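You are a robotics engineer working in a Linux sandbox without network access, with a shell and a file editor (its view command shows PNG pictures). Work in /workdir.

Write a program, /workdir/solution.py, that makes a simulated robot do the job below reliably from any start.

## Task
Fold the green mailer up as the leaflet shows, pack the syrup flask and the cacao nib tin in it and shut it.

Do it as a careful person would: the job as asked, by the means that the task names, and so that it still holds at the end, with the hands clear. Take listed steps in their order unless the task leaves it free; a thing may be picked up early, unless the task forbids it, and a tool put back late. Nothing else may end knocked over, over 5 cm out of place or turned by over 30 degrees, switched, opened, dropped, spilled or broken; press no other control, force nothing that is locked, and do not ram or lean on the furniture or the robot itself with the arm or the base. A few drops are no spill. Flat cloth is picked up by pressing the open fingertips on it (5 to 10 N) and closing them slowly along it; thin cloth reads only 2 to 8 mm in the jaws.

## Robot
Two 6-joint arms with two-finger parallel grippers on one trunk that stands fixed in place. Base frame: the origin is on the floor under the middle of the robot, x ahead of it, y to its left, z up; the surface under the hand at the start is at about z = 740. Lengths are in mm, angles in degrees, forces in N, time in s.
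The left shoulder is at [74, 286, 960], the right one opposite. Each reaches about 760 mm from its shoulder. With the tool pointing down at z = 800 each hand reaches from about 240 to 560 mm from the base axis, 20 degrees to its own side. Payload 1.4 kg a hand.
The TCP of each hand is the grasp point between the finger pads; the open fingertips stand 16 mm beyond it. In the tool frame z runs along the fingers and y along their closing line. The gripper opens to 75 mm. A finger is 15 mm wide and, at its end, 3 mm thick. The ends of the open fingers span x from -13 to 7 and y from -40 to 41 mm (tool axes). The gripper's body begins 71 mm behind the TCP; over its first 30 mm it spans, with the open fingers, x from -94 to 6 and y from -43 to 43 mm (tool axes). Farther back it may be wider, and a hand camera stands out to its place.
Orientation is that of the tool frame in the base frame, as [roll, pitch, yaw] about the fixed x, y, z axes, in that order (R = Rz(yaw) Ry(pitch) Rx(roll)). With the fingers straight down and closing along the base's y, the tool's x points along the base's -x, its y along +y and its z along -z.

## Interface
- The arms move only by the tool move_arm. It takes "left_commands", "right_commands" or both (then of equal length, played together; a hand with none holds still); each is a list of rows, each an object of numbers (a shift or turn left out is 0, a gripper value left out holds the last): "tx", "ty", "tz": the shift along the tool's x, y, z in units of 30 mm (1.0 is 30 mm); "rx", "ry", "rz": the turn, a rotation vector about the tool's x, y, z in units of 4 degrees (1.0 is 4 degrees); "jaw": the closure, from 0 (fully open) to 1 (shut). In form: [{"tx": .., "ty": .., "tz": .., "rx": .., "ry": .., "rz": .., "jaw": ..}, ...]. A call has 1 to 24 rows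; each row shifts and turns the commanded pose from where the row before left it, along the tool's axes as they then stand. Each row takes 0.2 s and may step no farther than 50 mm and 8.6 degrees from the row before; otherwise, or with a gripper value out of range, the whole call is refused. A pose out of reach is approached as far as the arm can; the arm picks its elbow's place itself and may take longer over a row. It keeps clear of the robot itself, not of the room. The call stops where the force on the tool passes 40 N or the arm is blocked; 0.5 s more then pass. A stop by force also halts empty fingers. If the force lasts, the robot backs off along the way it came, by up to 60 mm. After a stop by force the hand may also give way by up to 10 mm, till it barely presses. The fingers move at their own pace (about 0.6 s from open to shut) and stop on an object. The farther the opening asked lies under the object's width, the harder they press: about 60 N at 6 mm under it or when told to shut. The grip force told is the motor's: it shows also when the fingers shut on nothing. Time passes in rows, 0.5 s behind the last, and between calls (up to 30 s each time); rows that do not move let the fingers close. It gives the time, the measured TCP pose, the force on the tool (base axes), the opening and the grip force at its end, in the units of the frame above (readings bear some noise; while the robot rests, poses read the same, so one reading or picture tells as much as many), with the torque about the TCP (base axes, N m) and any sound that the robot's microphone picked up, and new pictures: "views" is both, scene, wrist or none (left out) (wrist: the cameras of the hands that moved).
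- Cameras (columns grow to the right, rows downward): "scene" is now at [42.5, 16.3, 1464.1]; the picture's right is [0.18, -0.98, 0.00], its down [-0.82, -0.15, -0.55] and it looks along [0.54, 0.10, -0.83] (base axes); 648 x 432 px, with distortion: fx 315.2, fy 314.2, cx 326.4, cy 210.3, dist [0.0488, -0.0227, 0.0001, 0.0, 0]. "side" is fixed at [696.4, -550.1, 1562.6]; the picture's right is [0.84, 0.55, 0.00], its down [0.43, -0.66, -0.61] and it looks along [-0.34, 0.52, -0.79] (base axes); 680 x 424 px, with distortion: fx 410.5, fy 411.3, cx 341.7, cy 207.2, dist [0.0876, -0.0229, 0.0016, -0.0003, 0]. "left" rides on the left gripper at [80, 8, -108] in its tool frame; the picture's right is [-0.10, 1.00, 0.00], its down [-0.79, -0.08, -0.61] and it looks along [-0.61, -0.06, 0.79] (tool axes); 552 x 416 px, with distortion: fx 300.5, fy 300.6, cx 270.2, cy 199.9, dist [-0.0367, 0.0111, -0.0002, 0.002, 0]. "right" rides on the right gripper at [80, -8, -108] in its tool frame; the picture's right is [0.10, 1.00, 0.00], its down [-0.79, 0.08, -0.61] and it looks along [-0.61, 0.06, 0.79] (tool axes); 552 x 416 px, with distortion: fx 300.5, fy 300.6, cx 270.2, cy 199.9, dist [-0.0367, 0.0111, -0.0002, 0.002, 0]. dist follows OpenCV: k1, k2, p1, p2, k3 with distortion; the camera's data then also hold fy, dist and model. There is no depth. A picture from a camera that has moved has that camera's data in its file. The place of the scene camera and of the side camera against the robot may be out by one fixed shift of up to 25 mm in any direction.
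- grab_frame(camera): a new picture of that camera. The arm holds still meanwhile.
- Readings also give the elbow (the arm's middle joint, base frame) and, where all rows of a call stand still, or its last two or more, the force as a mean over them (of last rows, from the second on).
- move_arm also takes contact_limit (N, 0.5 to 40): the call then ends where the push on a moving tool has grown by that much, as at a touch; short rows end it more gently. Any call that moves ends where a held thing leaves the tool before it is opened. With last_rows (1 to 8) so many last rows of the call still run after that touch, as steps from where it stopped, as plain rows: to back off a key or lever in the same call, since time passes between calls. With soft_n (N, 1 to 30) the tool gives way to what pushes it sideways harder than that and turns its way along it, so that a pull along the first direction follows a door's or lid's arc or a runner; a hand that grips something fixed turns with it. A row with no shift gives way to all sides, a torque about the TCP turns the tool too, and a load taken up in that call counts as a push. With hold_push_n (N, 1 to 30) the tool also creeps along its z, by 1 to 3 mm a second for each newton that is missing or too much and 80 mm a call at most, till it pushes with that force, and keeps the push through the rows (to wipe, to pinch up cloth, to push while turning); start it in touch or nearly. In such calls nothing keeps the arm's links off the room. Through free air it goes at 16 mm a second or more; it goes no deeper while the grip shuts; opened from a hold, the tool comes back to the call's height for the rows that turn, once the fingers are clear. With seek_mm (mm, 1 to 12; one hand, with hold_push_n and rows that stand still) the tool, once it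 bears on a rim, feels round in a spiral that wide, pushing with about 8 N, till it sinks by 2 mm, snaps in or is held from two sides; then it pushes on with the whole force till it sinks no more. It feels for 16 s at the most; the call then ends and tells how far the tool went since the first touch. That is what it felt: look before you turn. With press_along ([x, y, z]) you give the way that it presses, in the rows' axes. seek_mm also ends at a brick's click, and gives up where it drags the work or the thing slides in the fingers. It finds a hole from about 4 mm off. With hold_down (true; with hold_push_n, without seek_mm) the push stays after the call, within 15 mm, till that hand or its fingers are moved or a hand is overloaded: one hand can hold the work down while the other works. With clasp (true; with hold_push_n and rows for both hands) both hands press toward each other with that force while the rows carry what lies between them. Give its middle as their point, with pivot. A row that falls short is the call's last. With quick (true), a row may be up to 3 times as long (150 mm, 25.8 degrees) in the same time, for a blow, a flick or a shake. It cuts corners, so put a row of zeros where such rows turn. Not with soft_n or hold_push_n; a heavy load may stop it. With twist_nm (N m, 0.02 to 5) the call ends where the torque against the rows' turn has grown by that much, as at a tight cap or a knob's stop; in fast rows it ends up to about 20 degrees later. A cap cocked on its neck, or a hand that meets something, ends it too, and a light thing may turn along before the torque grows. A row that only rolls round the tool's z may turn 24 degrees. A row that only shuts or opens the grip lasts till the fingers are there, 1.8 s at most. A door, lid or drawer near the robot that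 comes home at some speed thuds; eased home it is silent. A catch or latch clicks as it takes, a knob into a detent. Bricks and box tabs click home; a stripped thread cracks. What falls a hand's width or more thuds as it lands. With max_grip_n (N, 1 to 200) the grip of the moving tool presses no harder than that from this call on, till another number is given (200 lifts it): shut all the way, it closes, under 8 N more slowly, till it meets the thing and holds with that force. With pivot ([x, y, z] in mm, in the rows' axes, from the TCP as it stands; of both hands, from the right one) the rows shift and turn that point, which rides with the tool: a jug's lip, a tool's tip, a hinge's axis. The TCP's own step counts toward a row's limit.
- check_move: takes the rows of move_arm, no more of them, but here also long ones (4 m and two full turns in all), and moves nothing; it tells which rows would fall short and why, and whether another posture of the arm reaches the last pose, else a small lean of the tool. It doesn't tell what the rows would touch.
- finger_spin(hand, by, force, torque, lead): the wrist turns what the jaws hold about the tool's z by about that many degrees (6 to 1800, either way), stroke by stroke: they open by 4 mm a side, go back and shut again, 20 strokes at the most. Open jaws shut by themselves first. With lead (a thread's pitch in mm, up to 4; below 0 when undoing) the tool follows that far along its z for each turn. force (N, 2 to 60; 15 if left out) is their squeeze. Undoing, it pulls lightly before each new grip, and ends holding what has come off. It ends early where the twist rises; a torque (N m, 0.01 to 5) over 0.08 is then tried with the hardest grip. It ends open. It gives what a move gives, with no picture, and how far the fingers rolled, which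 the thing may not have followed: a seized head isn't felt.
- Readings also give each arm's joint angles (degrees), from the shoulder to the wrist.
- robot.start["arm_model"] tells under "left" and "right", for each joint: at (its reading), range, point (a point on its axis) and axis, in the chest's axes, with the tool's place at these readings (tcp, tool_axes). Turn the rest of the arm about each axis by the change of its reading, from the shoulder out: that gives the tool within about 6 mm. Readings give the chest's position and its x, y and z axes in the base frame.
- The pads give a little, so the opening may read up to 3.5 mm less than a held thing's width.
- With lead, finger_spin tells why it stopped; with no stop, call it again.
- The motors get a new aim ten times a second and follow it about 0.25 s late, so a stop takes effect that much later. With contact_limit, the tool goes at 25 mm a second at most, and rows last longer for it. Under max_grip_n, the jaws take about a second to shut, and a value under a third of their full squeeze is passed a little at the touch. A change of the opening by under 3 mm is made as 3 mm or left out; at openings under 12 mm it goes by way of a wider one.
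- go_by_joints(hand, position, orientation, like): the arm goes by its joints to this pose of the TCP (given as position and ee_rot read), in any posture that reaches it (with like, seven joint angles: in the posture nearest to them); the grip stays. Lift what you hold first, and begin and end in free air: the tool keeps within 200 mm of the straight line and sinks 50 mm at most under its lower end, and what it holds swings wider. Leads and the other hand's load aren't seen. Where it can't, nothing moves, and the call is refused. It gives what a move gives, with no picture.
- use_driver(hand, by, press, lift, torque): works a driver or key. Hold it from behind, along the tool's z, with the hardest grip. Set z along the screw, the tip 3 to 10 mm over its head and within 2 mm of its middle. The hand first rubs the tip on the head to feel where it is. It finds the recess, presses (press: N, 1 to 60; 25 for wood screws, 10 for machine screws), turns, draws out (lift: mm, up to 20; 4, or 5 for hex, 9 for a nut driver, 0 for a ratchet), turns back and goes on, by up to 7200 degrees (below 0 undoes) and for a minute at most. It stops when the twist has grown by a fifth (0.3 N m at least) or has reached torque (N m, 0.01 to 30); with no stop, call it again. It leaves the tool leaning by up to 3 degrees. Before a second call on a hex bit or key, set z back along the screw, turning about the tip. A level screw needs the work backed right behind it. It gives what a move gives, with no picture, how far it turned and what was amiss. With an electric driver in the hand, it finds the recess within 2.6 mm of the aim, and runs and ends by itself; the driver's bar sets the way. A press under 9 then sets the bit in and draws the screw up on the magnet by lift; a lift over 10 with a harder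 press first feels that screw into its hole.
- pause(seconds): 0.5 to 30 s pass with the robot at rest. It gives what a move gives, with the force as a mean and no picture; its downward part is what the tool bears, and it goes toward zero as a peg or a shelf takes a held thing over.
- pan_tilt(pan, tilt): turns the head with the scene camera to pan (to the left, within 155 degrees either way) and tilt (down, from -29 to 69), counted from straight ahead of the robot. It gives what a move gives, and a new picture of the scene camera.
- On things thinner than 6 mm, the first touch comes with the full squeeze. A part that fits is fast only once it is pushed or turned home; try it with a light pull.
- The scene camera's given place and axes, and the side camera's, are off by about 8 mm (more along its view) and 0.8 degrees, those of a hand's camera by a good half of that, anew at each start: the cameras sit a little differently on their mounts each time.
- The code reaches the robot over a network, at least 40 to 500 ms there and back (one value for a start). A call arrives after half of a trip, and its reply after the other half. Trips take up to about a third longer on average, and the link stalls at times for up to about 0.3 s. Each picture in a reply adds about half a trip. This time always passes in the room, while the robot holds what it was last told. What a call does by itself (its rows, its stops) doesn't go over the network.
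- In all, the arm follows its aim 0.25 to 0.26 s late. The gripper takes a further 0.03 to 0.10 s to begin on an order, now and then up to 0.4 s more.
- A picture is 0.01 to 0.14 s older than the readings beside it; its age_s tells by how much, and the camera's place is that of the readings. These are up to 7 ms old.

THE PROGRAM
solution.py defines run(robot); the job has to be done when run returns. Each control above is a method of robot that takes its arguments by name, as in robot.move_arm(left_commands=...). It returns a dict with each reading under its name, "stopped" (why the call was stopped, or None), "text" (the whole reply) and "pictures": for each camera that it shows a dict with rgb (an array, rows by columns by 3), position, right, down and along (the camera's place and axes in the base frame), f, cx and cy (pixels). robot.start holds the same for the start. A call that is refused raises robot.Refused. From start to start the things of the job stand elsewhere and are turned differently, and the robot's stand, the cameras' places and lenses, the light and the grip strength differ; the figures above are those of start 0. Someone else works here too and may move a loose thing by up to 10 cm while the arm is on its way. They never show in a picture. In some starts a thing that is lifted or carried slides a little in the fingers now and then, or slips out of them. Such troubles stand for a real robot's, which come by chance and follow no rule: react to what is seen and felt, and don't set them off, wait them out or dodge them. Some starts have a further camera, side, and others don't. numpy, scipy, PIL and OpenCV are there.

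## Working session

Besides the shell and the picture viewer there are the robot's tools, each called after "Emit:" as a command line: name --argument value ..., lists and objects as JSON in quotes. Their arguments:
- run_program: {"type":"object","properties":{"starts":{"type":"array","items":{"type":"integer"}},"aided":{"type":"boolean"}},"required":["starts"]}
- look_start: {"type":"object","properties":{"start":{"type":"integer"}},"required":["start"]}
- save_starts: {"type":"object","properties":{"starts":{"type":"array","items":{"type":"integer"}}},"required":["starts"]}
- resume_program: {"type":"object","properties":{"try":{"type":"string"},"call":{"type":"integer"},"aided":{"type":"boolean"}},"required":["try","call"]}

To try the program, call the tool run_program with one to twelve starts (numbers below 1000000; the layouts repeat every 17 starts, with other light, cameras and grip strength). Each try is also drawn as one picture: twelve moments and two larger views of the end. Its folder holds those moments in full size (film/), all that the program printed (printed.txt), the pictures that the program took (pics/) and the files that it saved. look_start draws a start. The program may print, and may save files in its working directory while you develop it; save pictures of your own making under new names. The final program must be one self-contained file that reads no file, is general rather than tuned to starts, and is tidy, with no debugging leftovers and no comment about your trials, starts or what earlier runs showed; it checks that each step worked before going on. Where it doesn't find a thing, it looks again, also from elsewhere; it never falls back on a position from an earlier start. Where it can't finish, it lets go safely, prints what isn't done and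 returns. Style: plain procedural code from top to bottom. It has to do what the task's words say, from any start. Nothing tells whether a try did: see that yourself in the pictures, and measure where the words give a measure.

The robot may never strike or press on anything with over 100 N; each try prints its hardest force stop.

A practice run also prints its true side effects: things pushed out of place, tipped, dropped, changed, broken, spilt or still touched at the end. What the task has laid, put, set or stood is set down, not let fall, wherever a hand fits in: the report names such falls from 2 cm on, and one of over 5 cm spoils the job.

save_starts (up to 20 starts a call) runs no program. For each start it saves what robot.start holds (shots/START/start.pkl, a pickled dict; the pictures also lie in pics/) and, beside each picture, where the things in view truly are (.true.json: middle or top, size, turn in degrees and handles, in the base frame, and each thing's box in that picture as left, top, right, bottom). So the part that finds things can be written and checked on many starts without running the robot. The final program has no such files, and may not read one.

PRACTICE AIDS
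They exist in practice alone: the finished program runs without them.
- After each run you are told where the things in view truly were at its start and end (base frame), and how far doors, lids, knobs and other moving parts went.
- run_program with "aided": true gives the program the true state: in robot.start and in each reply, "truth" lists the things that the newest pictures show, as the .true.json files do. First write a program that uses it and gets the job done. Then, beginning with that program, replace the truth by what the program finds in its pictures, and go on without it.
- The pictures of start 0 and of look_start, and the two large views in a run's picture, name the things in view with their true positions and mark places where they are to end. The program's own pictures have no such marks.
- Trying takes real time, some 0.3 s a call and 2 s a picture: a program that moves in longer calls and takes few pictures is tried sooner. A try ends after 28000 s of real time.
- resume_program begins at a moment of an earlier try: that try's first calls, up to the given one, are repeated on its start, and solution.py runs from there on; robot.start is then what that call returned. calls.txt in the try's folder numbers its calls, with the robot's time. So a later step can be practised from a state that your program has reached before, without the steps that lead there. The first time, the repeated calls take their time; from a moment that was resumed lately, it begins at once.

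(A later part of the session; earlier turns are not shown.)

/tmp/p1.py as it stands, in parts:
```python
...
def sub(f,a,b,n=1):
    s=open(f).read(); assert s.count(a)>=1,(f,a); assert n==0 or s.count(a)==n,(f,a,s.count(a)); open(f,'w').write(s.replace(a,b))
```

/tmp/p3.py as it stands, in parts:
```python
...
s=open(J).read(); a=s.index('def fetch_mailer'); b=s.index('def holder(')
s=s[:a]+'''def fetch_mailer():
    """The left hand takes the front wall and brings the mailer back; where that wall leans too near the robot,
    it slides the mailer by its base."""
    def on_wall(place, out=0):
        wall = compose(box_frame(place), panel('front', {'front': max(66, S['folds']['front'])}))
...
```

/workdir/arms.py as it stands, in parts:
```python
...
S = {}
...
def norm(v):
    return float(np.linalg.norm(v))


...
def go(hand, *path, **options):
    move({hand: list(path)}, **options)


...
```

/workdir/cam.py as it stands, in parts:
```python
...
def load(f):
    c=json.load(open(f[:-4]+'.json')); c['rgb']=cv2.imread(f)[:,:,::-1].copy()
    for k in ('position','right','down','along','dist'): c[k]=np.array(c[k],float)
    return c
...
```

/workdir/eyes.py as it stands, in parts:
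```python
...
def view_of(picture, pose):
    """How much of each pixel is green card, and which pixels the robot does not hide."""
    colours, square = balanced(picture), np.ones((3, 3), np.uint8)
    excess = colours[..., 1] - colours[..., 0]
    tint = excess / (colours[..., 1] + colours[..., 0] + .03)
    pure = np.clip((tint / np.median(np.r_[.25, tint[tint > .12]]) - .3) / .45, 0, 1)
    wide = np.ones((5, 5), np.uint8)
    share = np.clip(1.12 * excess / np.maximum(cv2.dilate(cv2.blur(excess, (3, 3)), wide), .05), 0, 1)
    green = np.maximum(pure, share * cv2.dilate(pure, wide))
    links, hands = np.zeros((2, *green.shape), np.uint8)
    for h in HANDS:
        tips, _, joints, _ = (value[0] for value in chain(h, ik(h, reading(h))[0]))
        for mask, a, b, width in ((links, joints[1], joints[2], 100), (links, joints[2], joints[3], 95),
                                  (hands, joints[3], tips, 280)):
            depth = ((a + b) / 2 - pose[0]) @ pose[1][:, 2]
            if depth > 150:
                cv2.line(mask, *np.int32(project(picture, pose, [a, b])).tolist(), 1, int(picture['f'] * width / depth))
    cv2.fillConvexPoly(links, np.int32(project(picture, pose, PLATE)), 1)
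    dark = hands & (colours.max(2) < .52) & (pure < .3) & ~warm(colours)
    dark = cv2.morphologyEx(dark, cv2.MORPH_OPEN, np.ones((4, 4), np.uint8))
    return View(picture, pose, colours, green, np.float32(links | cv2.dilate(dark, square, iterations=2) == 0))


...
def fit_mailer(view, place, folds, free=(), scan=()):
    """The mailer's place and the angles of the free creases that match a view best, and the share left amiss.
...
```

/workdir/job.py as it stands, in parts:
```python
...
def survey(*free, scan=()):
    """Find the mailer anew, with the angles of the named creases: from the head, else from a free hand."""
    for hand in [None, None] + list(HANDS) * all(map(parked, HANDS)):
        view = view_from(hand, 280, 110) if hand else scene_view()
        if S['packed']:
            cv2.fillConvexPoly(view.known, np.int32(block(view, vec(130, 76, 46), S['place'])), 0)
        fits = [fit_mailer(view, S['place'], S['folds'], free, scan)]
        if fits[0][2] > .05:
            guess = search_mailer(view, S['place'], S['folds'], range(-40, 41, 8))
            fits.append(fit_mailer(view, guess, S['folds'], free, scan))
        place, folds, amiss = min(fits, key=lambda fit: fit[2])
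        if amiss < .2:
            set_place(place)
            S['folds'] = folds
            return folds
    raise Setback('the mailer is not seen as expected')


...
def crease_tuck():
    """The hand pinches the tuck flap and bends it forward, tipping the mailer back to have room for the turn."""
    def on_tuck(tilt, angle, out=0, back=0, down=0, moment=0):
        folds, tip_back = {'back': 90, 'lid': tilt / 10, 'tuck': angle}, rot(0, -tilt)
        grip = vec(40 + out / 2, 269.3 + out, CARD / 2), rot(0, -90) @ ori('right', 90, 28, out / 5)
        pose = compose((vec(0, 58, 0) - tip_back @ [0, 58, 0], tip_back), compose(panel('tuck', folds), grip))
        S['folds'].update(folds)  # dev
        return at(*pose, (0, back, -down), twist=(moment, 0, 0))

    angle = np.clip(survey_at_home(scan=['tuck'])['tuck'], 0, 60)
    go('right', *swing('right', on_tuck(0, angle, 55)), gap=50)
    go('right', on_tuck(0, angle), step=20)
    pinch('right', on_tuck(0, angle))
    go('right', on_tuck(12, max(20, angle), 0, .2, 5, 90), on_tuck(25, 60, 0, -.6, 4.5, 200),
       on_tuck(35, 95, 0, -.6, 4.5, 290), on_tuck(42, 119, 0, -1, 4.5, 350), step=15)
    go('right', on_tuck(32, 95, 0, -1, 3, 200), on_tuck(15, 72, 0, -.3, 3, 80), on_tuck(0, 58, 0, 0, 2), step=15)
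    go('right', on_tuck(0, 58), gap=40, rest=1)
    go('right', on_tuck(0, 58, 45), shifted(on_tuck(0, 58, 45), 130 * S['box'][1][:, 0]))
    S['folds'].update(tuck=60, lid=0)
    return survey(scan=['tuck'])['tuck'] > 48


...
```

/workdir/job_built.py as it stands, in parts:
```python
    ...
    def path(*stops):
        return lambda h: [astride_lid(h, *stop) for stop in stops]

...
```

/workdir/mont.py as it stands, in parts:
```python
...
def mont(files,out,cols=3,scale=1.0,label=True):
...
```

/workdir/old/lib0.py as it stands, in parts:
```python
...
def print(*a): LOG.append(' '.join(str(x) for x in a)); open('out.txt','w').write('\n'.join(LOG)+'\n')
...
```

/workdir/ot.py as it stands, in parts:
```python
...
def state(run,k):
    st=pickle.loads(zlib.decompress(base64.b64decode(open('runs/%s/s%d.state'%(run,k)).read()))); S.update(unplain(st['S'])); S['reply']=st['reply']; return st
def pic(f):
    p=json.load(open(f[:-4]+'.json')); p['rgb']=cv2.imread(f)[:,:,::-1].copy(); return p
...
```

```bash
cd /workdir && python3 sew2.py 050 051 | cut -c1-210
```

```text
050102 y-1 T[x-76 y0 z68 F8 r1 b67 f70 d9/13] [g46 x-76 z64 F14 r-0 b74 f79 d2/9] [g32 x-75 z57 F12 r-4 b71 f89 d-11/15] [g26 x-74 z53 F13 r-10 b64 f92 d-19/11]
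050102 y7 T[x-74 y10 z69 F10 r2 b64 f70 d15/3] [g46 x-73 z64 F13 r0 b82 f71 d15/-4]
050102 y4 T[x-73 y4 z70 F9 r1 b64 f70 d9/9] [g46 x-72 z64 F14 r0 b79 f76 d9/4] [g33 x-71 z62 F14 r6 b79 f86 d12/-1] [g25 x-70 z59 F14 r2 b84 f85 d7/0] [g21 x-69 z58 F15 r4 b85 f87 d9/-3] True
050129 y5 T[x-74 y6 z69 F8 r2 b63 f70 d10/7] [g45 x-73 z65 F15 r1 b77 f73 d10/-4] [g32 x-72 z62 F17 r5 b80 f80 d10/-5] [g24 x-70 z60 F15 r8 b83 f83 d10/-7] [g21 x-69 z59 F15 r10 b85 f83 d11/-9]
050129 y3 T[x-76 y3 z69 F12 r1 b65 f70 d10/10] [g45 x-75 z64 F14 r0 b78 f75 d8/3] [g32 x-73 z62 F16 r6 b80 f84 d8/1] [g24 x-72 z60 F15 r7 b84 f85 d8/-2] [g20 x-71 z59 F14 r10 b85 f86 d9/-4] True
050137 y8 T[x-74 y12 z71 F10 r3 b60 f70 d13/1] [g46 x-72 z67 F14 r2 b78 f70 d14/-8]
050137 y2 T[x-71 y7 z72 F9 r2 b64 f68 d13/4] [g46 x-71 z68 F14 r3 b76 f72 d11/-5]
050137 y0 T[x-73 y1 z72 F11 r1 b64 f70 d7/12] [g45 x-72 z67 F14 r2 b77 f80 d7/8] [g32 x-72 z64 F16 r4 b82 f85 d9/4] [g28 x-70 z62 F17 r3 b84 f85 d8/3] [g21 x-69 z61 F18 r4 b87 f87 d7/1] True
050140 y4 T[x-74 y4 z71 F9 r1 b66 f71 d11/10] [g45 x-73 z67 F13 r1 b80 f78 d12/3] [g32 x-72 z64 F16 r5 b82 f86 d10/3] [g28 x-72 z62 F13 r3 b85 f85 d9/2] [g24 x-72 z61 F15 r5 b87 f87 d11/-0] True
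050142 y4 T[x-74 y5 z70 F11 r1 b64 f70 d10/8] [g45 x-72 z66 F14 r1 b79 f75 d13/-2] [g32 x-71 z64 F14 r7 b81 f83 d14/-5] [g25 x-70 z61 F16 r7 b85 f85 d13/-5] [g21 x-68 z61 F15 r10 b86 f86 d14/-8] True
050143 y5 T[x-71 y7 z72 F10 r2 b64 f70 d12/6] [g46 x-71 z69 F14 r2 b78 f72 d15/-7]
050143 y2 T[x-71 y5 z72 F12 r2 b66 f70 d13/8] [g46 x-69 z69 F14 r1 b79 f72 d12/-3]
050143 y0 T[x-73 y1 z72 F10 r2 b66 f70 d9/12] [g45 x-71 z68 F14 r1 b79 f82 d10/9] [g32 x-69 z66 F17 r2 b82 f88 d8/8] [g29 x-69 z63 F16 r-2 b86 f87 d6/9] True
050144 y6 T[x-73 y10 z68 F10 r3 b63 f70 d15/3] [g46 x-73 z63 F14 r1 b80 f68 d14/-9]
050144 y2 T[x-72 y3 z69 F9 r2 b66 f68 d11/8] [g45 x-73 z63 F12 r1 b79 f75 d10/2]
050144 y0 T[x-73 y-2 z68 F8 r1 b66 f70 d6/15] [g46 x-74 z63 F13 r1 b78 f80 d8/10] [g33 x-72 z60 F15 r3 b81 f86 d7/6] [g26 x-71 z57 F14 r1 b85 f87 d5/7] True
050148 y3 T[x-72 y9 z71 F12 r2 b61 f70 d11/4] [g46 x-71 z66 F15 r1 b76 f72 d10/-4] [g32 x-70 z63 F16 r4 b80 f79 d11/-6] [g24 x-70 z60 F16 r6 b84 f82 d10/-6] [g24 x-69 z60 F16 r8 b83 f83 d10/-6]
050148 y3 T[x-73 y3 z70 F10 r1 b64 f70 d9/10] [g45 x-72 z66 F14 r1 b78 f72 d10/-3]
050148 y1 T[x-72 y3 z70 F10 r2 b64 f70 d9/10] [g45 x-72 z65 F14 r0 b78 f76 d8/4] [g32 x-71 z63 F15 r7 b80 f86 d9/2] [g24 x-70 z60 F15 r4 b85 f85 d7/1] [g20 x-69 z59 F16 r5 b87 f87 d9/-1] True
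050149 y6 T[x-73 y5 z70 F9 r2 b64 f69 d11/7] [g46 x-73 z67 F13 r2 b77 f72 d11/-4]
050149 y5 T[x-74 y1 z70 F9 r2 b64 f69 d7/11] [g46 x-73 z66 F14 r1 b78 f75 d7/4]
050149 y0 T[x-75 y-2 z70 F9 r1 b66 f70 d6/15] [g45 x-74 z65 F13 r0 b77 f82 d3/14] [g32 x-73 z62 F15 r1 b81 f88 d2/11] [g27 x-72 z61 F14 r-2 b84 f88 d0/12] True
050150 y10 T[x-73 y15 z73 F9 r3 b62 f71 d18/-1] [g46 x-72 z70 F14 r2 b79 f71 d19/-11]
050150 y2 T[x-72 y8 z73 F9 r3 b65 f71 d15/6] [g45 x-72 z69 F16 r2 b78 f74 d14/-4]
050150 y0 T[x-75 y2 z72 F9 r2 b65 f71 d9/12] [g45 x-74 z68 F14 r1 b77 f82 d8/9] [g32 x-73 z65 F17 r1 b82 f87 d10/5] [g28 x-72 z63 F17 r-2 b85 f87 d9/5] True
050151 y5 T[x-72 y8 z70 F8 r2 b62 f72 d11/7] [g46 x-72 z65 F15 r2 b78 f69 d10/-6]
050151 y1 T[x-72 y2 z70 F9 r1 b64 f69 d8/10] [g45 x-72 z66 F15 r2 b76 f76 d8/2] [g32 x-69 z63 F15 r5 b80 f80 d8/-2] [g24 x-69 z60 F14 r6 b84 f82 d8/-4] [g20 x-68 z59 F14 r10 b85 f84 d9/-6]
050151 y1 T[x-74 y5 z70 F9 r2 b63 f72 d9/10] [g45 x-72 z66 F15 r2 b75 f74 d7/-1]
050151 y-1 T[x-72 y1 z71 F9 r1 b63 f72 d5/14] [g46 x-72 z66 F14 r2 b74 f76 d6/2] [g32 x-70 z63 F15 r4 b80 f80 d7/-1] [g24 x-69 z60 F14 r6 b83 f82 d6/-3] [g24 x-67 z60 F14 r10 b82 f84 d7/-3]
050152 y6 T[x-75 y7 z70 F9 r1 b64 f70 d12/6] [g46 x-74 z66 F15 r1 b77 f74 d11/-2] [g32 x-72 z63 F16 r4 b82 f80 d11/-4] [g24 x-70 z61 F15 r6 b84 f84 d10/-5] [g20 x-69 z60 F14 r10 b85 f86 d11/-6] True
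051102 y2 T[x-75 y1 z70 F9 r2 b64 f68 d7/10] T[x-82 y-37 z54 F14 r-10 b71 f42 d-23/15] [g46 x-102 z7 F2 r-9 b71 f55 d-49/29]
051149 y0 T[x-75 y2 z71 F10 r2 b65 f70 d9/11] T[x-76 y5 z70 F18 r2 b63 f72 d9/10] [g45 x-76 z64 F18 r2 b78 f81 d7/8] [g36 x-75 z62 F20 r2 b82 f84 d6/8] [g27 x-74 z60 F20 r3 b86 f88 d6/6] True
051171 y3 T[x-73 y4 z71 F9 r2 b66 f72 d12/11] T[x-74 y8 z69 F15 r3 b62 f77 d11/12] [g46 x-73 z66 F19 r4 b76 f77 d12/-1] [g34 x-71 z64 F19 r3 b83 f77 d12/-5] [g26 x-70 z62 F17 r8 b84 f82 d12/-6] [g21 x-69 z59 F1
051171 y-2 T[x-72 y0 z72 F10 r3 b66 f72 d8/15] T[x-73 y1 z70 F18 r1 b66 f72 d9/14] [g46 x-72 z65 F18 r3 b76 f83 d7/11] [g34 x-71 z62 F18 r-2 b85 f83 d7/9] [g29 x-71 z61 F19 r-0 b86 f87 d7/8] True
051172 y-1 T[x-73 y3 z71 F11 r2 b64 f70 d8/10] T[x-75 y5 z68 F17 r2 b64 f70 d10/8] [g46 x-74 z63 F18 r3 b76 f83 d10/8] [g35 x-73 z60 F18 r-4 b85 f83 d8/8] [g30 x-73 z60 F19 r-4 b86 f86 d9/7] True
051173 y-1 T[x-76 y3 z69 F11 r2 b64 f70 d8/10] T[x-78 y5 z65 F18 r2 b64 f72 d10/10] [g45 x-77 z60 F18 r2 b78 f83 d9/9] [g37 x-76 z58 F18 r-2 b84 f84 d9/9] [g29 x-76 z56 F18 r-1 b86 f89 d8/9] True
051174 y2 T[x-74 y3 z71 F10 r2 b65 f70 d9/9] T[x-73 y2 z72 F19 r1 b65 f70 d8/10] [g45 x-73 z67 F19 r1 b77 f83 d7/10] [g36 x-73 z64 F19 r-2 b82 f84 d5/10] [g27 x-73 z61 F18 r-4 b86 f89 d3/11] True
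051175 y2 T[x-74 y2 z72 F10 r3 b65 f71 d8/12] T[x-75 y7 z72 F18 r2 b65 f71 d13/7] [g46 x-75 z66 F19 r2 b77 f84 d11/9] [g36 x-74 z63 F20 r-4 b85 f85 d11/9] [g32 x-73 z63 F21 r-4 b87 f87 d12/7] True
051176 y2 T[x-74 y5 z72 F10 r2 b64 f70 d10/8] T[x-75 y6 z71 F19 r2 b64 f70 d11/7] [g45 x-74 z66 F19 r2 b78 f82 d12/6] [g36 x-73 z64 F18 r-1 b83 f84 d10/6] [g29 x-72 z62 F19 r-2 b86 f87 d9/6] True
051181 y2 T[x-72 y3 z72 F10 r1 b64 f70 d8/10] T[x-73 y4 z73 F21 r1 b64 f70 d9/9] [g45 x-72 z68 F20 r1 b76 f83 d9/7] [g36 x-71 z66 F21 r-5 b84 f83 d8/8] [g26 x-70 z63 F20 r-5 b86 f89 d7/7] [g28 x-70 z64 F21 r-7 
051184 y0 T[x-76 y4 z71 F7 r2 b64 f70 d10/9] T[x-76 y5 z69 F18 r2 b64 f70 d10/7] [g46 x-75 z65 F19 r1 b76 f83 d9/9] [g36 x-75 z62 F18 r-5 b83 f83 d7/9] [g26 x-75 z58 F18 r-7 b84 f88 d2/10] [g26 x-74 z58 F18 r-1
051186 y0 T[x-75 y-1 z70 F9 r1 b64 f70 d4/14] T[x-75 y3 z70 F9 r1 b64 f70 d8/10] T[x-74 y3 z69 F19 r1 b64 f70 d8/10] [g45 x-74 z64 F18 r0 b78 f80 d8/7] [g37 x-75 z61 F19 r-1 b82 f84 d7/8] [g27 x-74 z58 F20 r-1 
```

```bash
cd /workdir && cat mk.py mont.py crop.py; python3 - <<'E'
import cv2,numpy as np
a=[cv2.imread('runs/052_start151/pics/%s_scene.png'%n) for n in (367,)]
import glob
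print(sorted(glob.glob('runs/052_start151/pics/3[5-7]*.png')))
E
```

```text
"""python3 mk.py [final] | [upto=K] [runs/xxx/sK.state ...]"""
import sys,py_compile
parts=[''.join(l for l in open(f) if not l.rstrip().endswith('# dev')) for f in ('arms.py','cams.py','mailer.py','eyes.py','job.py')]
src=''.join(parts)
if sys.argv[1:]!=['final']:
    upto=[int(a[5:]) for a in sys.argv[1:] if a.startswith('upto=')] or [99]
    off=''.join(parts[:4]).count('\n')
    src+='\nSHOVE=%s'%([a[6:] for a in sys.argv[1:] if a.startswith('shove=')] or ['{}'])[0]
    src+='\nOFFSET=%d; UPTO=%d\nST=%r\n'%(off,upto[0],[open(a).read() for a in sys.argv[1:] if a.endswith('.state')])+open('harness.py').read()
    open('job_built.py','w').write(parts[4])
open('solution.py','w').write(src); py_compile.compile('solution.py',doraise=True); print(src.count('\n'),'lines')
import sys,cv2,numpy as np,glob
def mont(files,out,cols=3,scale=1.0,label=True):
    ims=[]
    for f in files:
        im=cv2.imread(f) if isinstance(f,str) else f
        if scale!=1: im=cv2.resize(im,None,fx=scale,fy=scale,interpolation=cv2.INTER_AREA if scale<1 else cv2.INTER_CUBIC)
        if label and isinstance(f,str): cv2.putText(im,f.split('/')[-1][:-4],(4,14),0,0.5,(0,0,255),1,cv2.LINE_AA)
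        ims.append(im)
    h=max(i.shape[0] for i in ims); w=max(i.shape[1] for i in ims)
    cols=min(cols,len(ims)); rows=-(-len(ims)//cols)
    M=np.zeros((rows*h,cols*w,3),np.uint8)
    for k,i in enumerate(ims): M[k//cols*h:k//cols*h+i.shape[0],k%cols*w:k%cols*w+i.shape[1]]=i
    cv2.imwrite(out,M)
if __name__=='__main__':
    mont(sys.argv[3:],'v/a.png',int(sys.argv[1]),float(sys.argv[2]))
"""crop.py run scale cols names... : side/scene pictures cropped round the box"""
import sys,json,cv2,numpy as np,glob
from mont import mont
run,half,cols=sys.argv[1],int(sys.argv[2]),int(sys.argv[3]); out=[]
for n in sys.argv[4:]:
    f=glob.glob('runs/%s_*/pics/%03d_*.png'%(run,int(n)))[0]; im=cv2.imread(f); g=(im[...,1]>1.15*im[...,2].astype(float))&(im[...,1]>1.15*im[...,0].astype(float))&(im[...,1]>35)
    if 'side' in f or 'scene' in f:
        k,l,st,c=cv2.connectedComponentsWithStats(cv2.dilate(np.uint8(g),np.ones((3,3)))); u,v=c[1+np.argmax(st[1:,4])].astype(int)
        u=min(max(u,half),im.shape[1]-half); v=min(max(v,half),im.shape[0]-half)
        im=im[v-half:v+half,u-half:u+half]
    im=cv2.resize(im,(420,420) if im.shape[0]==im.shape[1] else (420,316),interpolation=cv2.INTER_CUBIC); im=np.uint8(255*(im/255.)**.7)
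    im=cv2.copyMakeBorder(im,0,420-im.shape[0],0,0,0); cv2.putText(im,n,(4,16),0,.6,(0,0,255)); out.append(im)
mont(out,'v/a.png',cols)
['runs/052_start151/pics/355_scene.png', 'runs/052_start151/pics/357_scene.png', 'runs/052_start151/pics/365_scene.png', 'runs/052_start151/pics/366_scene.png', 'runs/052_start151/pics/367_scene.png', 'runs/052_start151/pics/368_side.png', 'runs/052_start151/pics/369_scene.png', 'runs/052_start151/pics/375_scene.png', 'runs/052_start151/pics/377_side.png', 'runs/052_start151/pics/378_scene.png']
```

```bash
cd /workdir && python3 - <<'E'
import cv2,numpy as np
from mont import mont
ims=[]
for n in ('365_scene','366_scene','368_side'):
    im=cv2.imread('runs/052_start151/pics/%s.png'%n); ims.append(np.uint8(255*(im/255.)**.7))
mont(ims[1:],'v/a.png',2,1.0)
E
```

```text
(no output)
```

View /workdir/v/a.png

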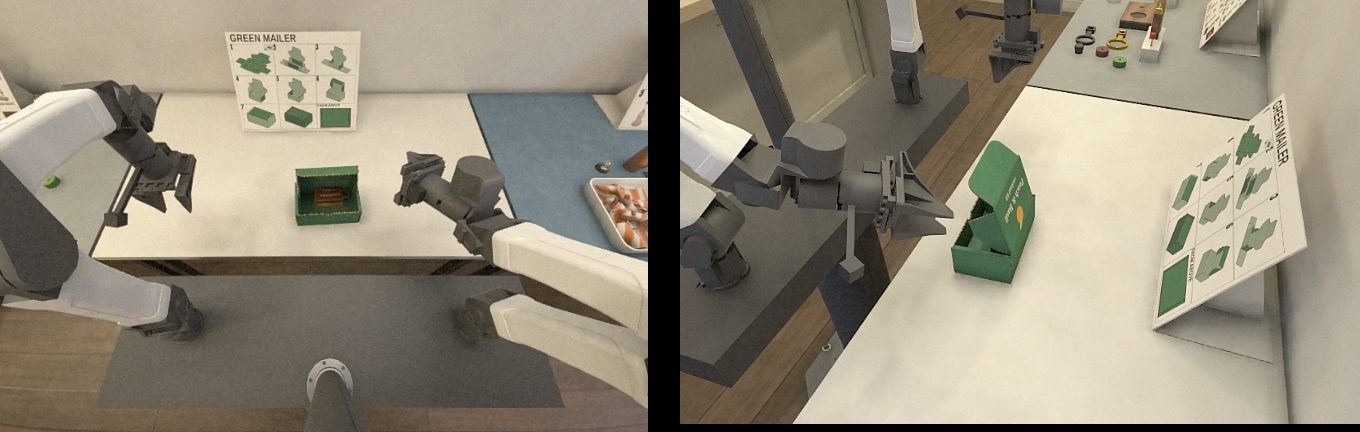

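```bash
cd /workdir && cat vt.py | head -40; cat /tmp/p1.py; mkdir -p bak/052 && cp arms.py cams.py mailer.py eyes.py job.py harness.py bak/052/
```

```text
import json,glob,sys,time,pickle
exec(''.join(open(f).read() for f in ('arms.py','cams.py','mailer.py','eyes.py')))
import cam,mont
np.set_printoptions(precision=1,suppress=True,linewidth=200)
NAME={'front wall':'front','back wall':'back','lid':'lid','tuck flap':'tuck'}
for h in HANDS:
    for a,b in (('outer wall','wall'),('wall top','top'),('inner wall','lining'),('front ear','front ear'),('back ear','back ear'),('lid wing','wing')): NAME[h+' '+a]=h+' '+b
def true(T):
    folds={NAME[t['name'][13:]]:t['now'] for t in T if 'now' in t and t['name'][13:] in NAME}
    m=[t for t in T if t['name']=='green mailer']
    return (vec(*m[0]['centre'][:2],m[0]['yaw']) if m and m[0]['tilt']<3 else None),folds
def shots(run,camera='scene'):
    """(file, last reading, place, folds) of each grabbed picture"""
    R=pickle.load(open(run+'/rec.pkl','rb')); o=[]; last=None; folds={}
    for r in R:
        if 'left_position' in r[3]: last=r[3]
        place,f=true(r[3].get('truth',[])); folds={**folds,**f}
        if r[0]=='grab_frame' and r[1]['camera']==camera: o.append((last,place,folds))
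    files=sorted(glob.glob(run+'/pics/*_%s.png'%camera))[-len(o):]
    return [(f,*x) for f,x in zip(files,o) if x[0]]
def overlay(view,place,folds,k=3):
    u,v=np.int32(project(view.picture,view.pose,vec(*place[:2],TABLE))); w=(int(u-100),int(v-115),200,150)
    sl=np.s_[w[1]:w[1]+w[3],w[0]:w[0]+w[2]]; d=drawn(view,place,folds,w)
    a=view.picture['rgb'][sl][:,:,::-1]; b=np.uint8(np.dstack([1-view.known[sl],view.green[sl],d])*255)
    return cv2.resize(np.vstack([a,b]),None,fx=2,fy=2,interpolation=cv2.INTER_NEAREST)
import re
def sub(f,a,b,n=1):
    s=open(f).read(); assert s.count(a)>=1,(f,a); assert n==0 or s.count(a)==n,(f,a,s.count(a)); open(f,'w').write(s.replace(a,b))
```

```bash
cd /workdir && cat runs/052_start151/pics/366_scene.json; echo; python3 - <<'E'
import pickle
R=pickle.load(open('runs/052_start151/rec.pkl','rb'))
r=[r for r in R if r['call']==333][0]
print({k:v for k,v in r.items() if k not in('known','true','jpg')})
E
cat ot.py | head -30
```

```text
{"position": [35.0, 0.0, 1456.0], "right": [0.0001, -1.0, 0.0], "down": [-0.8829, -0.0001, -0.4695], "along": [0.4695, 0.0, -0.8829], "f": 255.1, "cx": 326.4, "cy": 210.3, "fy": 254.3, "dist": [0.0488, -0.0227, 0.0001, 0.0, 0], "model": "radial", "age_s": 0.086}
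{'call': 333, 'pose': (array([   8.2342383 ,   12.52685744, 1454.17448064]), array([[-0.02875785, -0.88290472,  0.46867071],
       [-0.99956741,  0.02250958, -0.01892926],
       [ 0.00616316, -0.46901233, -0.88317011]])), 'place': array([392.85476496,  -1.64612041, -87.30693394]), 'folds': {'front': 90, 'back': 90, 'left back ear': 90, 'left front ear': 90, 'right back ear': 90, 'right front ear': 90, 'right wall': 90, 'right top': 90, 'right lining': 90, 'left wall': 90, 'left top': 90, 'left lining': 90, 'left wing': 95.76486807910123, 'right wing': 95.51294422411726, 'tuck': 60, 'lid': 0}, 'free': (), 'scan': ('tuck',), 'out': (array([383.58752689,  -4.07637626, -88.26920392]), {'front': 90, 'back': 90, 'left back ear': 90, 'left front ear': 90, 'right back ear': 90, 'right front ear': 90, 'right wall': 90, 'right top': 90, 'right lining': 90, 'left wall': 90, 'left top': 90, 'left lining': 90, 'left wing': 95.76486807910123, 'right wing': 95.51294422411726, 'tuck': 42.47052995074103, 'lid': 0}, 0.2352595383273254), 'picture': {'position': array([  34.9,    0. , 1456. ]), 'right': array([ 1.e-04, -1.e+00,  0.e+00]), 'down': array([-0.8829,  0.    , -0.4695]), 'along': array([ 0.4695,  0.    , -0.8829]), 'f': 255.1, 'cx': 326.4, 'cy': 210.3, 'fy': 254.3, 'dist': array([ 0.0488, -0.0227,  0.0001,  0.    ,  0.    ]), 'model': 'radial', 'age_s': 0.075}}
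"""offline helpers: load a stage state and pictures"""
import json,glob,sys,time,pickle,zlib,base64,re,os
exec(''.join(open(f).read() for f in ('arms.py','cams.py','mailer.py','eyes.py','job.py')))
import mont
np.set_printoptions(precision=1,suppress=True,linewidth=200)
def unplain(x):
    if isinstance(x,tuple) and x and isinstance(x[0],str) and x[0]=='Spot': return Spot(*x[1:])
    if isinstance(x,dict): return {k:unplain(v) for k,v in x.items()}
    return x
def state(run,k):
    st=pickle.loads(zlib.decompress(base64.b64decode(open('runs/%s/s%d.state'%(run,k)).read()))); S.update(unplain(st['S'])); S['reply']=st['reply']; return st
def pic(f):
    p=json.load(open(f[:-4]+'.json')); p['rgb']=cv2.imread(f)[:,:,::-1].copy(); return p
def call_pics(run):
    """picture files by call number"""
    return sorted(glob.glob('runs/%s/pics/*.png'%run))
```

```bash
cd /workdir && python3 - <<'E'
exec(open('/tmp/p1.py').read())
sub('eyes.py',"    green = np.maximum(pure, share * cv2.dilate(pure, wide))\n","    green = np.maximum(pure, share * cv2.dilate(pure, wide)) * (colours[..., 2] < 1.08 * colours[..., 1] + .02)\n")
E
cat > rp.py <<'E'
"""replay of recorded fits: fits(run) -> (rec, view)"""
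exec(open('ot.py').read())
def fits(run,calls=None):
    R=pickle.load(open('runs/%s/rec.pkl'%run,'rb'))
    files=[(f,json.load(open(f[:-4]+'.json'))) for f in sorted(glob.glob('runs/%s/pics/*.png'%run))]
    state(run,1); last=None; i=0
    for r in R:
        if r['call']!=last:
            j=i
            while j<len(files) and not (abs(files[j][1].get('age_s',-1)-r['picture'].get('age_s',0))<1e-6 and np.allclose(files[j][1]['along'],r['picture']['along'],atol=1e-3) and int(os.path.basename(files[j][0])[:3])>=r['call']-1): j+=1
            if j==len(files): continue
            i=j+1; f=files[j][0]; last=r['call']
        if calls and r['call'] not in calls: continue
        p=pic(f); v=view_of(p,r['pose'])
        yield r,v._replace(known=np.float32(np.unpackbits(r['known'])[:v.green.size].reshape(v.green.shape))),f
def calls_of(run,pattern):
    return [int(l.split()[0]) for l in open('runs/%s/out.txt'%run) if re.search(pattern,l)]
E
cat > /tmp/t1.py <<'E'
exec(open('rp.py').read())
for d in sorted(glob.glob('runs/05[12]_start*')):
    run=d[5:]; cs=calls_of(run,'SURVEY crease_tuck')[:2]
    if not cs: continue
    out=run; seen=set()
    for r,v,f in fits(run,cs):
        if r['call'] in seen: continue
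        seen.add(r['call'])
        a=fit_mailer(v,r['place'],r['folds'],(),['tuck']); b=fit_mailer(v,r['place'],r['folds'],(),['lid','tuck'])
        out+=' | true %s/%s old %.0f %.2f new %.0f %.2f both %.0f/%.0f %.2f d%s'%(r['true'].get('lid'),r['true'].get('tuck'),r['out'][1]['tuck'],r['out'][2],a[1]['tuck'],a[2],b[1]['lid'],b[1]['tuck'],b[2],np.round(b[0]-a[0],1))
    print(out)
E
time python3 /tmp/t1.py
```

```text
051_start149 | true -1/0 old 60 0.01 new -0 0.01 both -14/32 0.01 d[-0.4 -0.  -0. ] | true 1/58 old 61 0.08 new 61 0.08 both 3/55 0.09 d[ 2.3 -0.1 -0. ]
051_start171 | true -1/0 old 60 0.00 new -3 0.00 both -5/10 0.00 d[-0.3 -0.  -0. ] | true -1/60 old 58 0.01 new 58 0.01 both -2/61 0.01 d[-1.4 -0.   0. ]
051_start172 | true -1/0 old 60 0.00 new -5 0.00 both -6/11 0.00 d[ 0.   0.  -0.1] | true -1/60 old 56 0.01 new 56 0.01 both -2/61 0.01 d[-2.1  0.1 -0.5]
051_start173 | true -1/0 old 60 0.00 new -1 0.00 both -10/23 0.00 d[-0.4 -0.1  0. ] | true -1/60 old 59 0.00 new 59 0.00 both -2/62 0.00 d[-1.6 -0.  -0.1]
051_start174 | true -1/0 old 60 0.00 new -5 0.00 both -5/10 0.00 d[-0.4  0.1 -0.1] | true -1/61 old 58 0.05 new 58 0.05 both -4/44 0.06 d[-1.4 -0.2 -0. ]
051_start175 | true -1/-1 old 60 0.00 new -2 0.00 both -6/13 0.00 d[ 0.   0.1 -0. ] | true -1/61 old 60 0.02 new 60 0.02 both -2/63 0.02 d[-1.7 -0.  -0. ]
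051_start176 | true -1/0 old 60 0.00 new -3 0.00 both -6/14 0.00 d[-0.1 -0.   0.1] | true -1/60 old 59 0.02 new 59 0.02 both -1/61 0.02 d[-1.1  0.1  0. ]
051_start181 | true -1/0 old 60 0.00 new -2 0.00 both -4/9 0.00 d[-0.7  0.  -0. ] | true -1/60 old 58 0.02 new 58 0.02 both -1/60 0.02 d[-0.9 -0.   0.1]
051_start184 | true -1/0 old 60 0.00 new -5 0.00 both -5/8 0.00 d[-0.3  0.  -0. ] | true -1/61 old 59 0.00 new 59 0.00 both -3/42 0.00 d[-1.3 -0.2 -0.1]
051_start186 | true -1/0 old 60 0.00 new -2 0.00 both -7/16 0.00 d[-0.2 -0.1  0.2] | true 1/58 old 61 0.04 new 61 0.04 both 1/58 0.04 d[ 1.3 -0.1  0.3]
052_start102 | true -1/0 old 60 0.00 new -4 0.00 both -7/14 0.00 d[ 0.1 -0.  -0.1] | true -1/60 old 58 0.01 new 58 0.01 both -2/62 0.01 d[-1.9 -0.  -0.2]
052_start151 | true -1/0 old 60 0.00 new -3 0.00 both -8/18 0.00 d[-0.5 -0.1 -0.3] | true 16/38 old 42 0.24 new 42 0.24 both 17/16 0.05 d[12.9  0.1  0.7]
052_start177 | true -1/0 old 60 0.00 new -3 0.00 both -5/9 0.00 d[-0.6  0.  -0.1] | true -1/60 old 59 0.00 new 59 0.00 both -1/61 0.00 d[-1.1  0.  -0.1]
052_start178 | true -1/0 old 60 0.00 new -1 0.00 both -6/13 0.00 d[-0.3  0.1 -0.1] | true 0/59 old 60 0.04 new 60 0.04 both 0/59 0.04 d[ 0.5 -0.   0.2]
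052_start179 | true -1/0 old 60 0.00 new -4 0.00 both -4/7 0.00 d[-0.1  0.  -0. ] | true 0/58 old 58 0.04 new 58 0.04 both -1/60 0.04 d[-0.6 -0.1  0.1]
052_start180 | true -1/0 old 60 0.00 new -3 0.00 both -7/15 0.00 d[-0.1 -0.1  0.1] | true -1/60 old 58 0.01 new 58 0.01 both -2/62 0.01 d[-1.8  0.2 -0.1]
052_start182 | true -1/0 old 60 0.00 new -3 0.00 both -6/12 0.00 d[-0.1 -0.   0.1] | true -1/60 old 59 0.00 new 59 0.00 both -2/62 0.00 d[-1.3 -0.1 -0.2]
052_start183 | true -1/0 old 60 0.00 new -4 0.00 both -5/10 0.00 d[-0.5  0.1 -0.2] | true 0/58 old 59 0.04 new 59 0.04 both 0/59 0.04 d[ 0.2 -0.   0.1]
052_start186 | true -1/0 old 60 0.00 new -2 0.00 both -10/23 0.00 d[-0.6 -0.1 -0.1] | true -1/60 old 57 0.02 new 57 0.02 both -2/61 0.02 d[-1.6 -0.  -0.3]
052_start187 | true -1/0 old 60 0.00 new -2 0.00 both -5/11 0.00 d[ 0.2 -0.   0.3] | true -1/60 old 60 0.01 new 60 0.01 both -1/62 0.01 d[-0.8  0.   0. ]
052_start190 | true -1/0 old 60 0.00 new -3 0.00 both -6/12 0.00 d[-0.1 -0.2  0.2] | true -1/60 old 58 0.00 new 58 0.00 both -4/42 0.00 d[-1.9  0.1 -0.4]
real	0m59.849s
user	0m59.138s
sys	0m0.267s
```

```bash
cd /workdir && python3 - <<'E'
exec(open('/tmp/p1.py').read())
sub('job.py',"""        place, folds, amiss = min(fits, key=lambda fit: fit[2])
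        if amiss < .2:
""","""        place, folds, amiss = min(fits, key=lambda fit: fit[2] + (norm(fit[0][:2] - S['place'][:2]) > 170))
        if amiss < .2 and norm(place[:2] - S['place'][:2]) < 170:
""")
sub('job.py',"""    go('right', on_tuck(12, max(20, angle), 0, .2, 5, 90), on_tuck(25, 60, 0, -.6, 4.5, 200),
       on_tuck(35, 95, 0, -.6, 4.5, 290), on_tuck(42, 119, 0, -1, 4.5, 350), step=15)
""","""    for goal in (on_tuck(12, max(20, angle), 0, .2, 5, 90), on_tuck(25, 60, 0, -.6, 4.5, 200),
                 on_tuck(35, 95, 0, -.6, 4.5, 290), on_tuck(42, 119, 0, -1, 4.5, 350)):
        go('right', goal, step=15)
""")
E
python3 mk.py runs/052_start151/s13.state upto=13
```

```text
1797 lines
```

Emit:
resume_program --try "052_start151" --call 324 --aided true

```text
start 151: the program ran to its end; ended at 745 s after 58 calls; force stops 0; side effects: none; picture: runs/053_start151/film.png
truly, at the start (base frame, mm): green mailer middle [365.0, 48.0, 741.0], turned -111.0 degrees; syrup flask middle [509.0, 366.0, 751.0], turned -3.0 degrees; green mailer inside top [369.0, 47.0, 743.0], turned -111.0 degrees; cacao nib tin middle [536.0, -238.0, 750.0], turned 80.0 degrees; green mailer right inner wall middle [293.0, -142.0, 741.0], turned to 0.0 degrees (shut 90.0, open 0.0); green mailer left inner wall middle [437.0, 238.0, 741.0], turned to 0.0 degrees (shut 90.0, open 0.0); green mailer right wall top middle [307.0, -107.0, 741.0], turned to 0.0 degrees (shut 90.0, open 0.0); green mailer left front ear middle [322.0, 187.0, 741.0], turned to -0.0 degrees (shut 90.0, open 0.0); green mailer left wall top middle [424.0, 203.0, 741.0], turned to 0.0 degrees (shut 90.0, open 0.0); green mailer right lid wing middle [496.0, -117.0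, 741.0], turned to 0.0 degrees (shut 90.0, open 0.0); green mailer right back ear middle [408.0, -91.0, 741.0], turned to 0.0 degrees (shut 90.0, open 0.0); basil capsule middle [497.0, 895.0, 751.0], turned -90.0 degrees
truly, at the end (base frame, mm): green mailer middle [402.0, 2.0, 741.0], turned -86.0 degrees; syrup flask middle [432.0, -7.0, 754.0], turned -86.0 degrees; green mailer inside top [406.0, 2.0, 743.0], turned -86.0 degrees; cacao nib tin middle [431.0, -2.0, 775.0], turned 94.0 degrees; green mailer right lid wing middle [425.0, -78.0, 857.0], turned to 92.4 degrees (shut 90.0, open 0.0); green mailer right wall top middle [408.0, -88.0, 810.0], turned to 90.7 degrees (shut 90.0, open 0.0); green mailer left lid wing middle [414.0, 84.0, 857.0], turned to 92.3 degrees (shut 90.0, open 0.0); green mailer left wall top middle [396.0, 92.0, 810.0], turned to 91.2 degrees (shut 90.0, open 0.0); green mailer right outer wall middle [409.0, -92.0, 776.0], turned to 89.6 degrees (shut 90.0, open 0.0); green mailer left front ear middle [365.0, 89.0, 774.0], turned to 89.5 degrees (shut 90.0, open 0.0); green mailer right inner wall middle [408.0, -84.0, 776.0], turned to 88.7 degrees (shut 90.0, open 0.0); green mailer left outer wall middle [395.0, 95.0, 776.0], turned to 89.6 degrees (shut 90.0, open 0.0); green mailer left inner wall middle [396.0, 88.0, 776.0], turned to 88.2 degrees (shut 90.0, open 0.0); green mailer tuck flap middle [405.0, 2.0, 935.0], turned to 38.5 degrees (shut 90.0, open 0.0); green mailer lid middle [444.0, 5.0, 864.0], turned to 14.6 degrees (shut 90.0, open 0.0); green mailer front wall middle [346.0, -2.0, 776.0], turned to 90.9 degrees (shut 90.0, open 0.0)
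truly, parts that move: green mailer right inner wall turns from 90 (shut) to 0 (open) degrees: 0 at the start, -2.5 to 111.2 on the way, 88.7 at the end; green mailer left inner wall turns from 90 (shut) to 0 (open) degrees: 0 at the start, 0 to 109 on the way, 88.2 at the end; green mailer right wall top turns from 90 (shut) to 0 (open) degrees: 0 at the start, -2.9 to 92.6 on the way, 90.7 at the end; green mailer left front ear turns from 90 (shut) to 0 (open) degrees: -0 at the start, -1.5 to 165.1 on the way, 89.5 at the end; green mailer left wall top turns from 90 (shut) to 0 (open) degrees: 0 at the start, 0 to 99.6 on the way, 91.2 at the end; green mailer right lid wing turns from 90 (shut) to 0 (open) degrees: 0 at the start, 0 to 172 on the way, 92.4 at the end; green mailer right back ear turns from 90 (shut) to 0 (open) degrees: 0 at the start, 0 to 162.9 on the way, 89.5 at the end; green mailer left outer wall turns from 90 (shut) to 0 (open) degrees: -0 at the start, -1.9 to 90.4 on the way, 89.6 at the end
Not done: folding the tuck flap, shutting the lid. the mailer is not seen as expected
```

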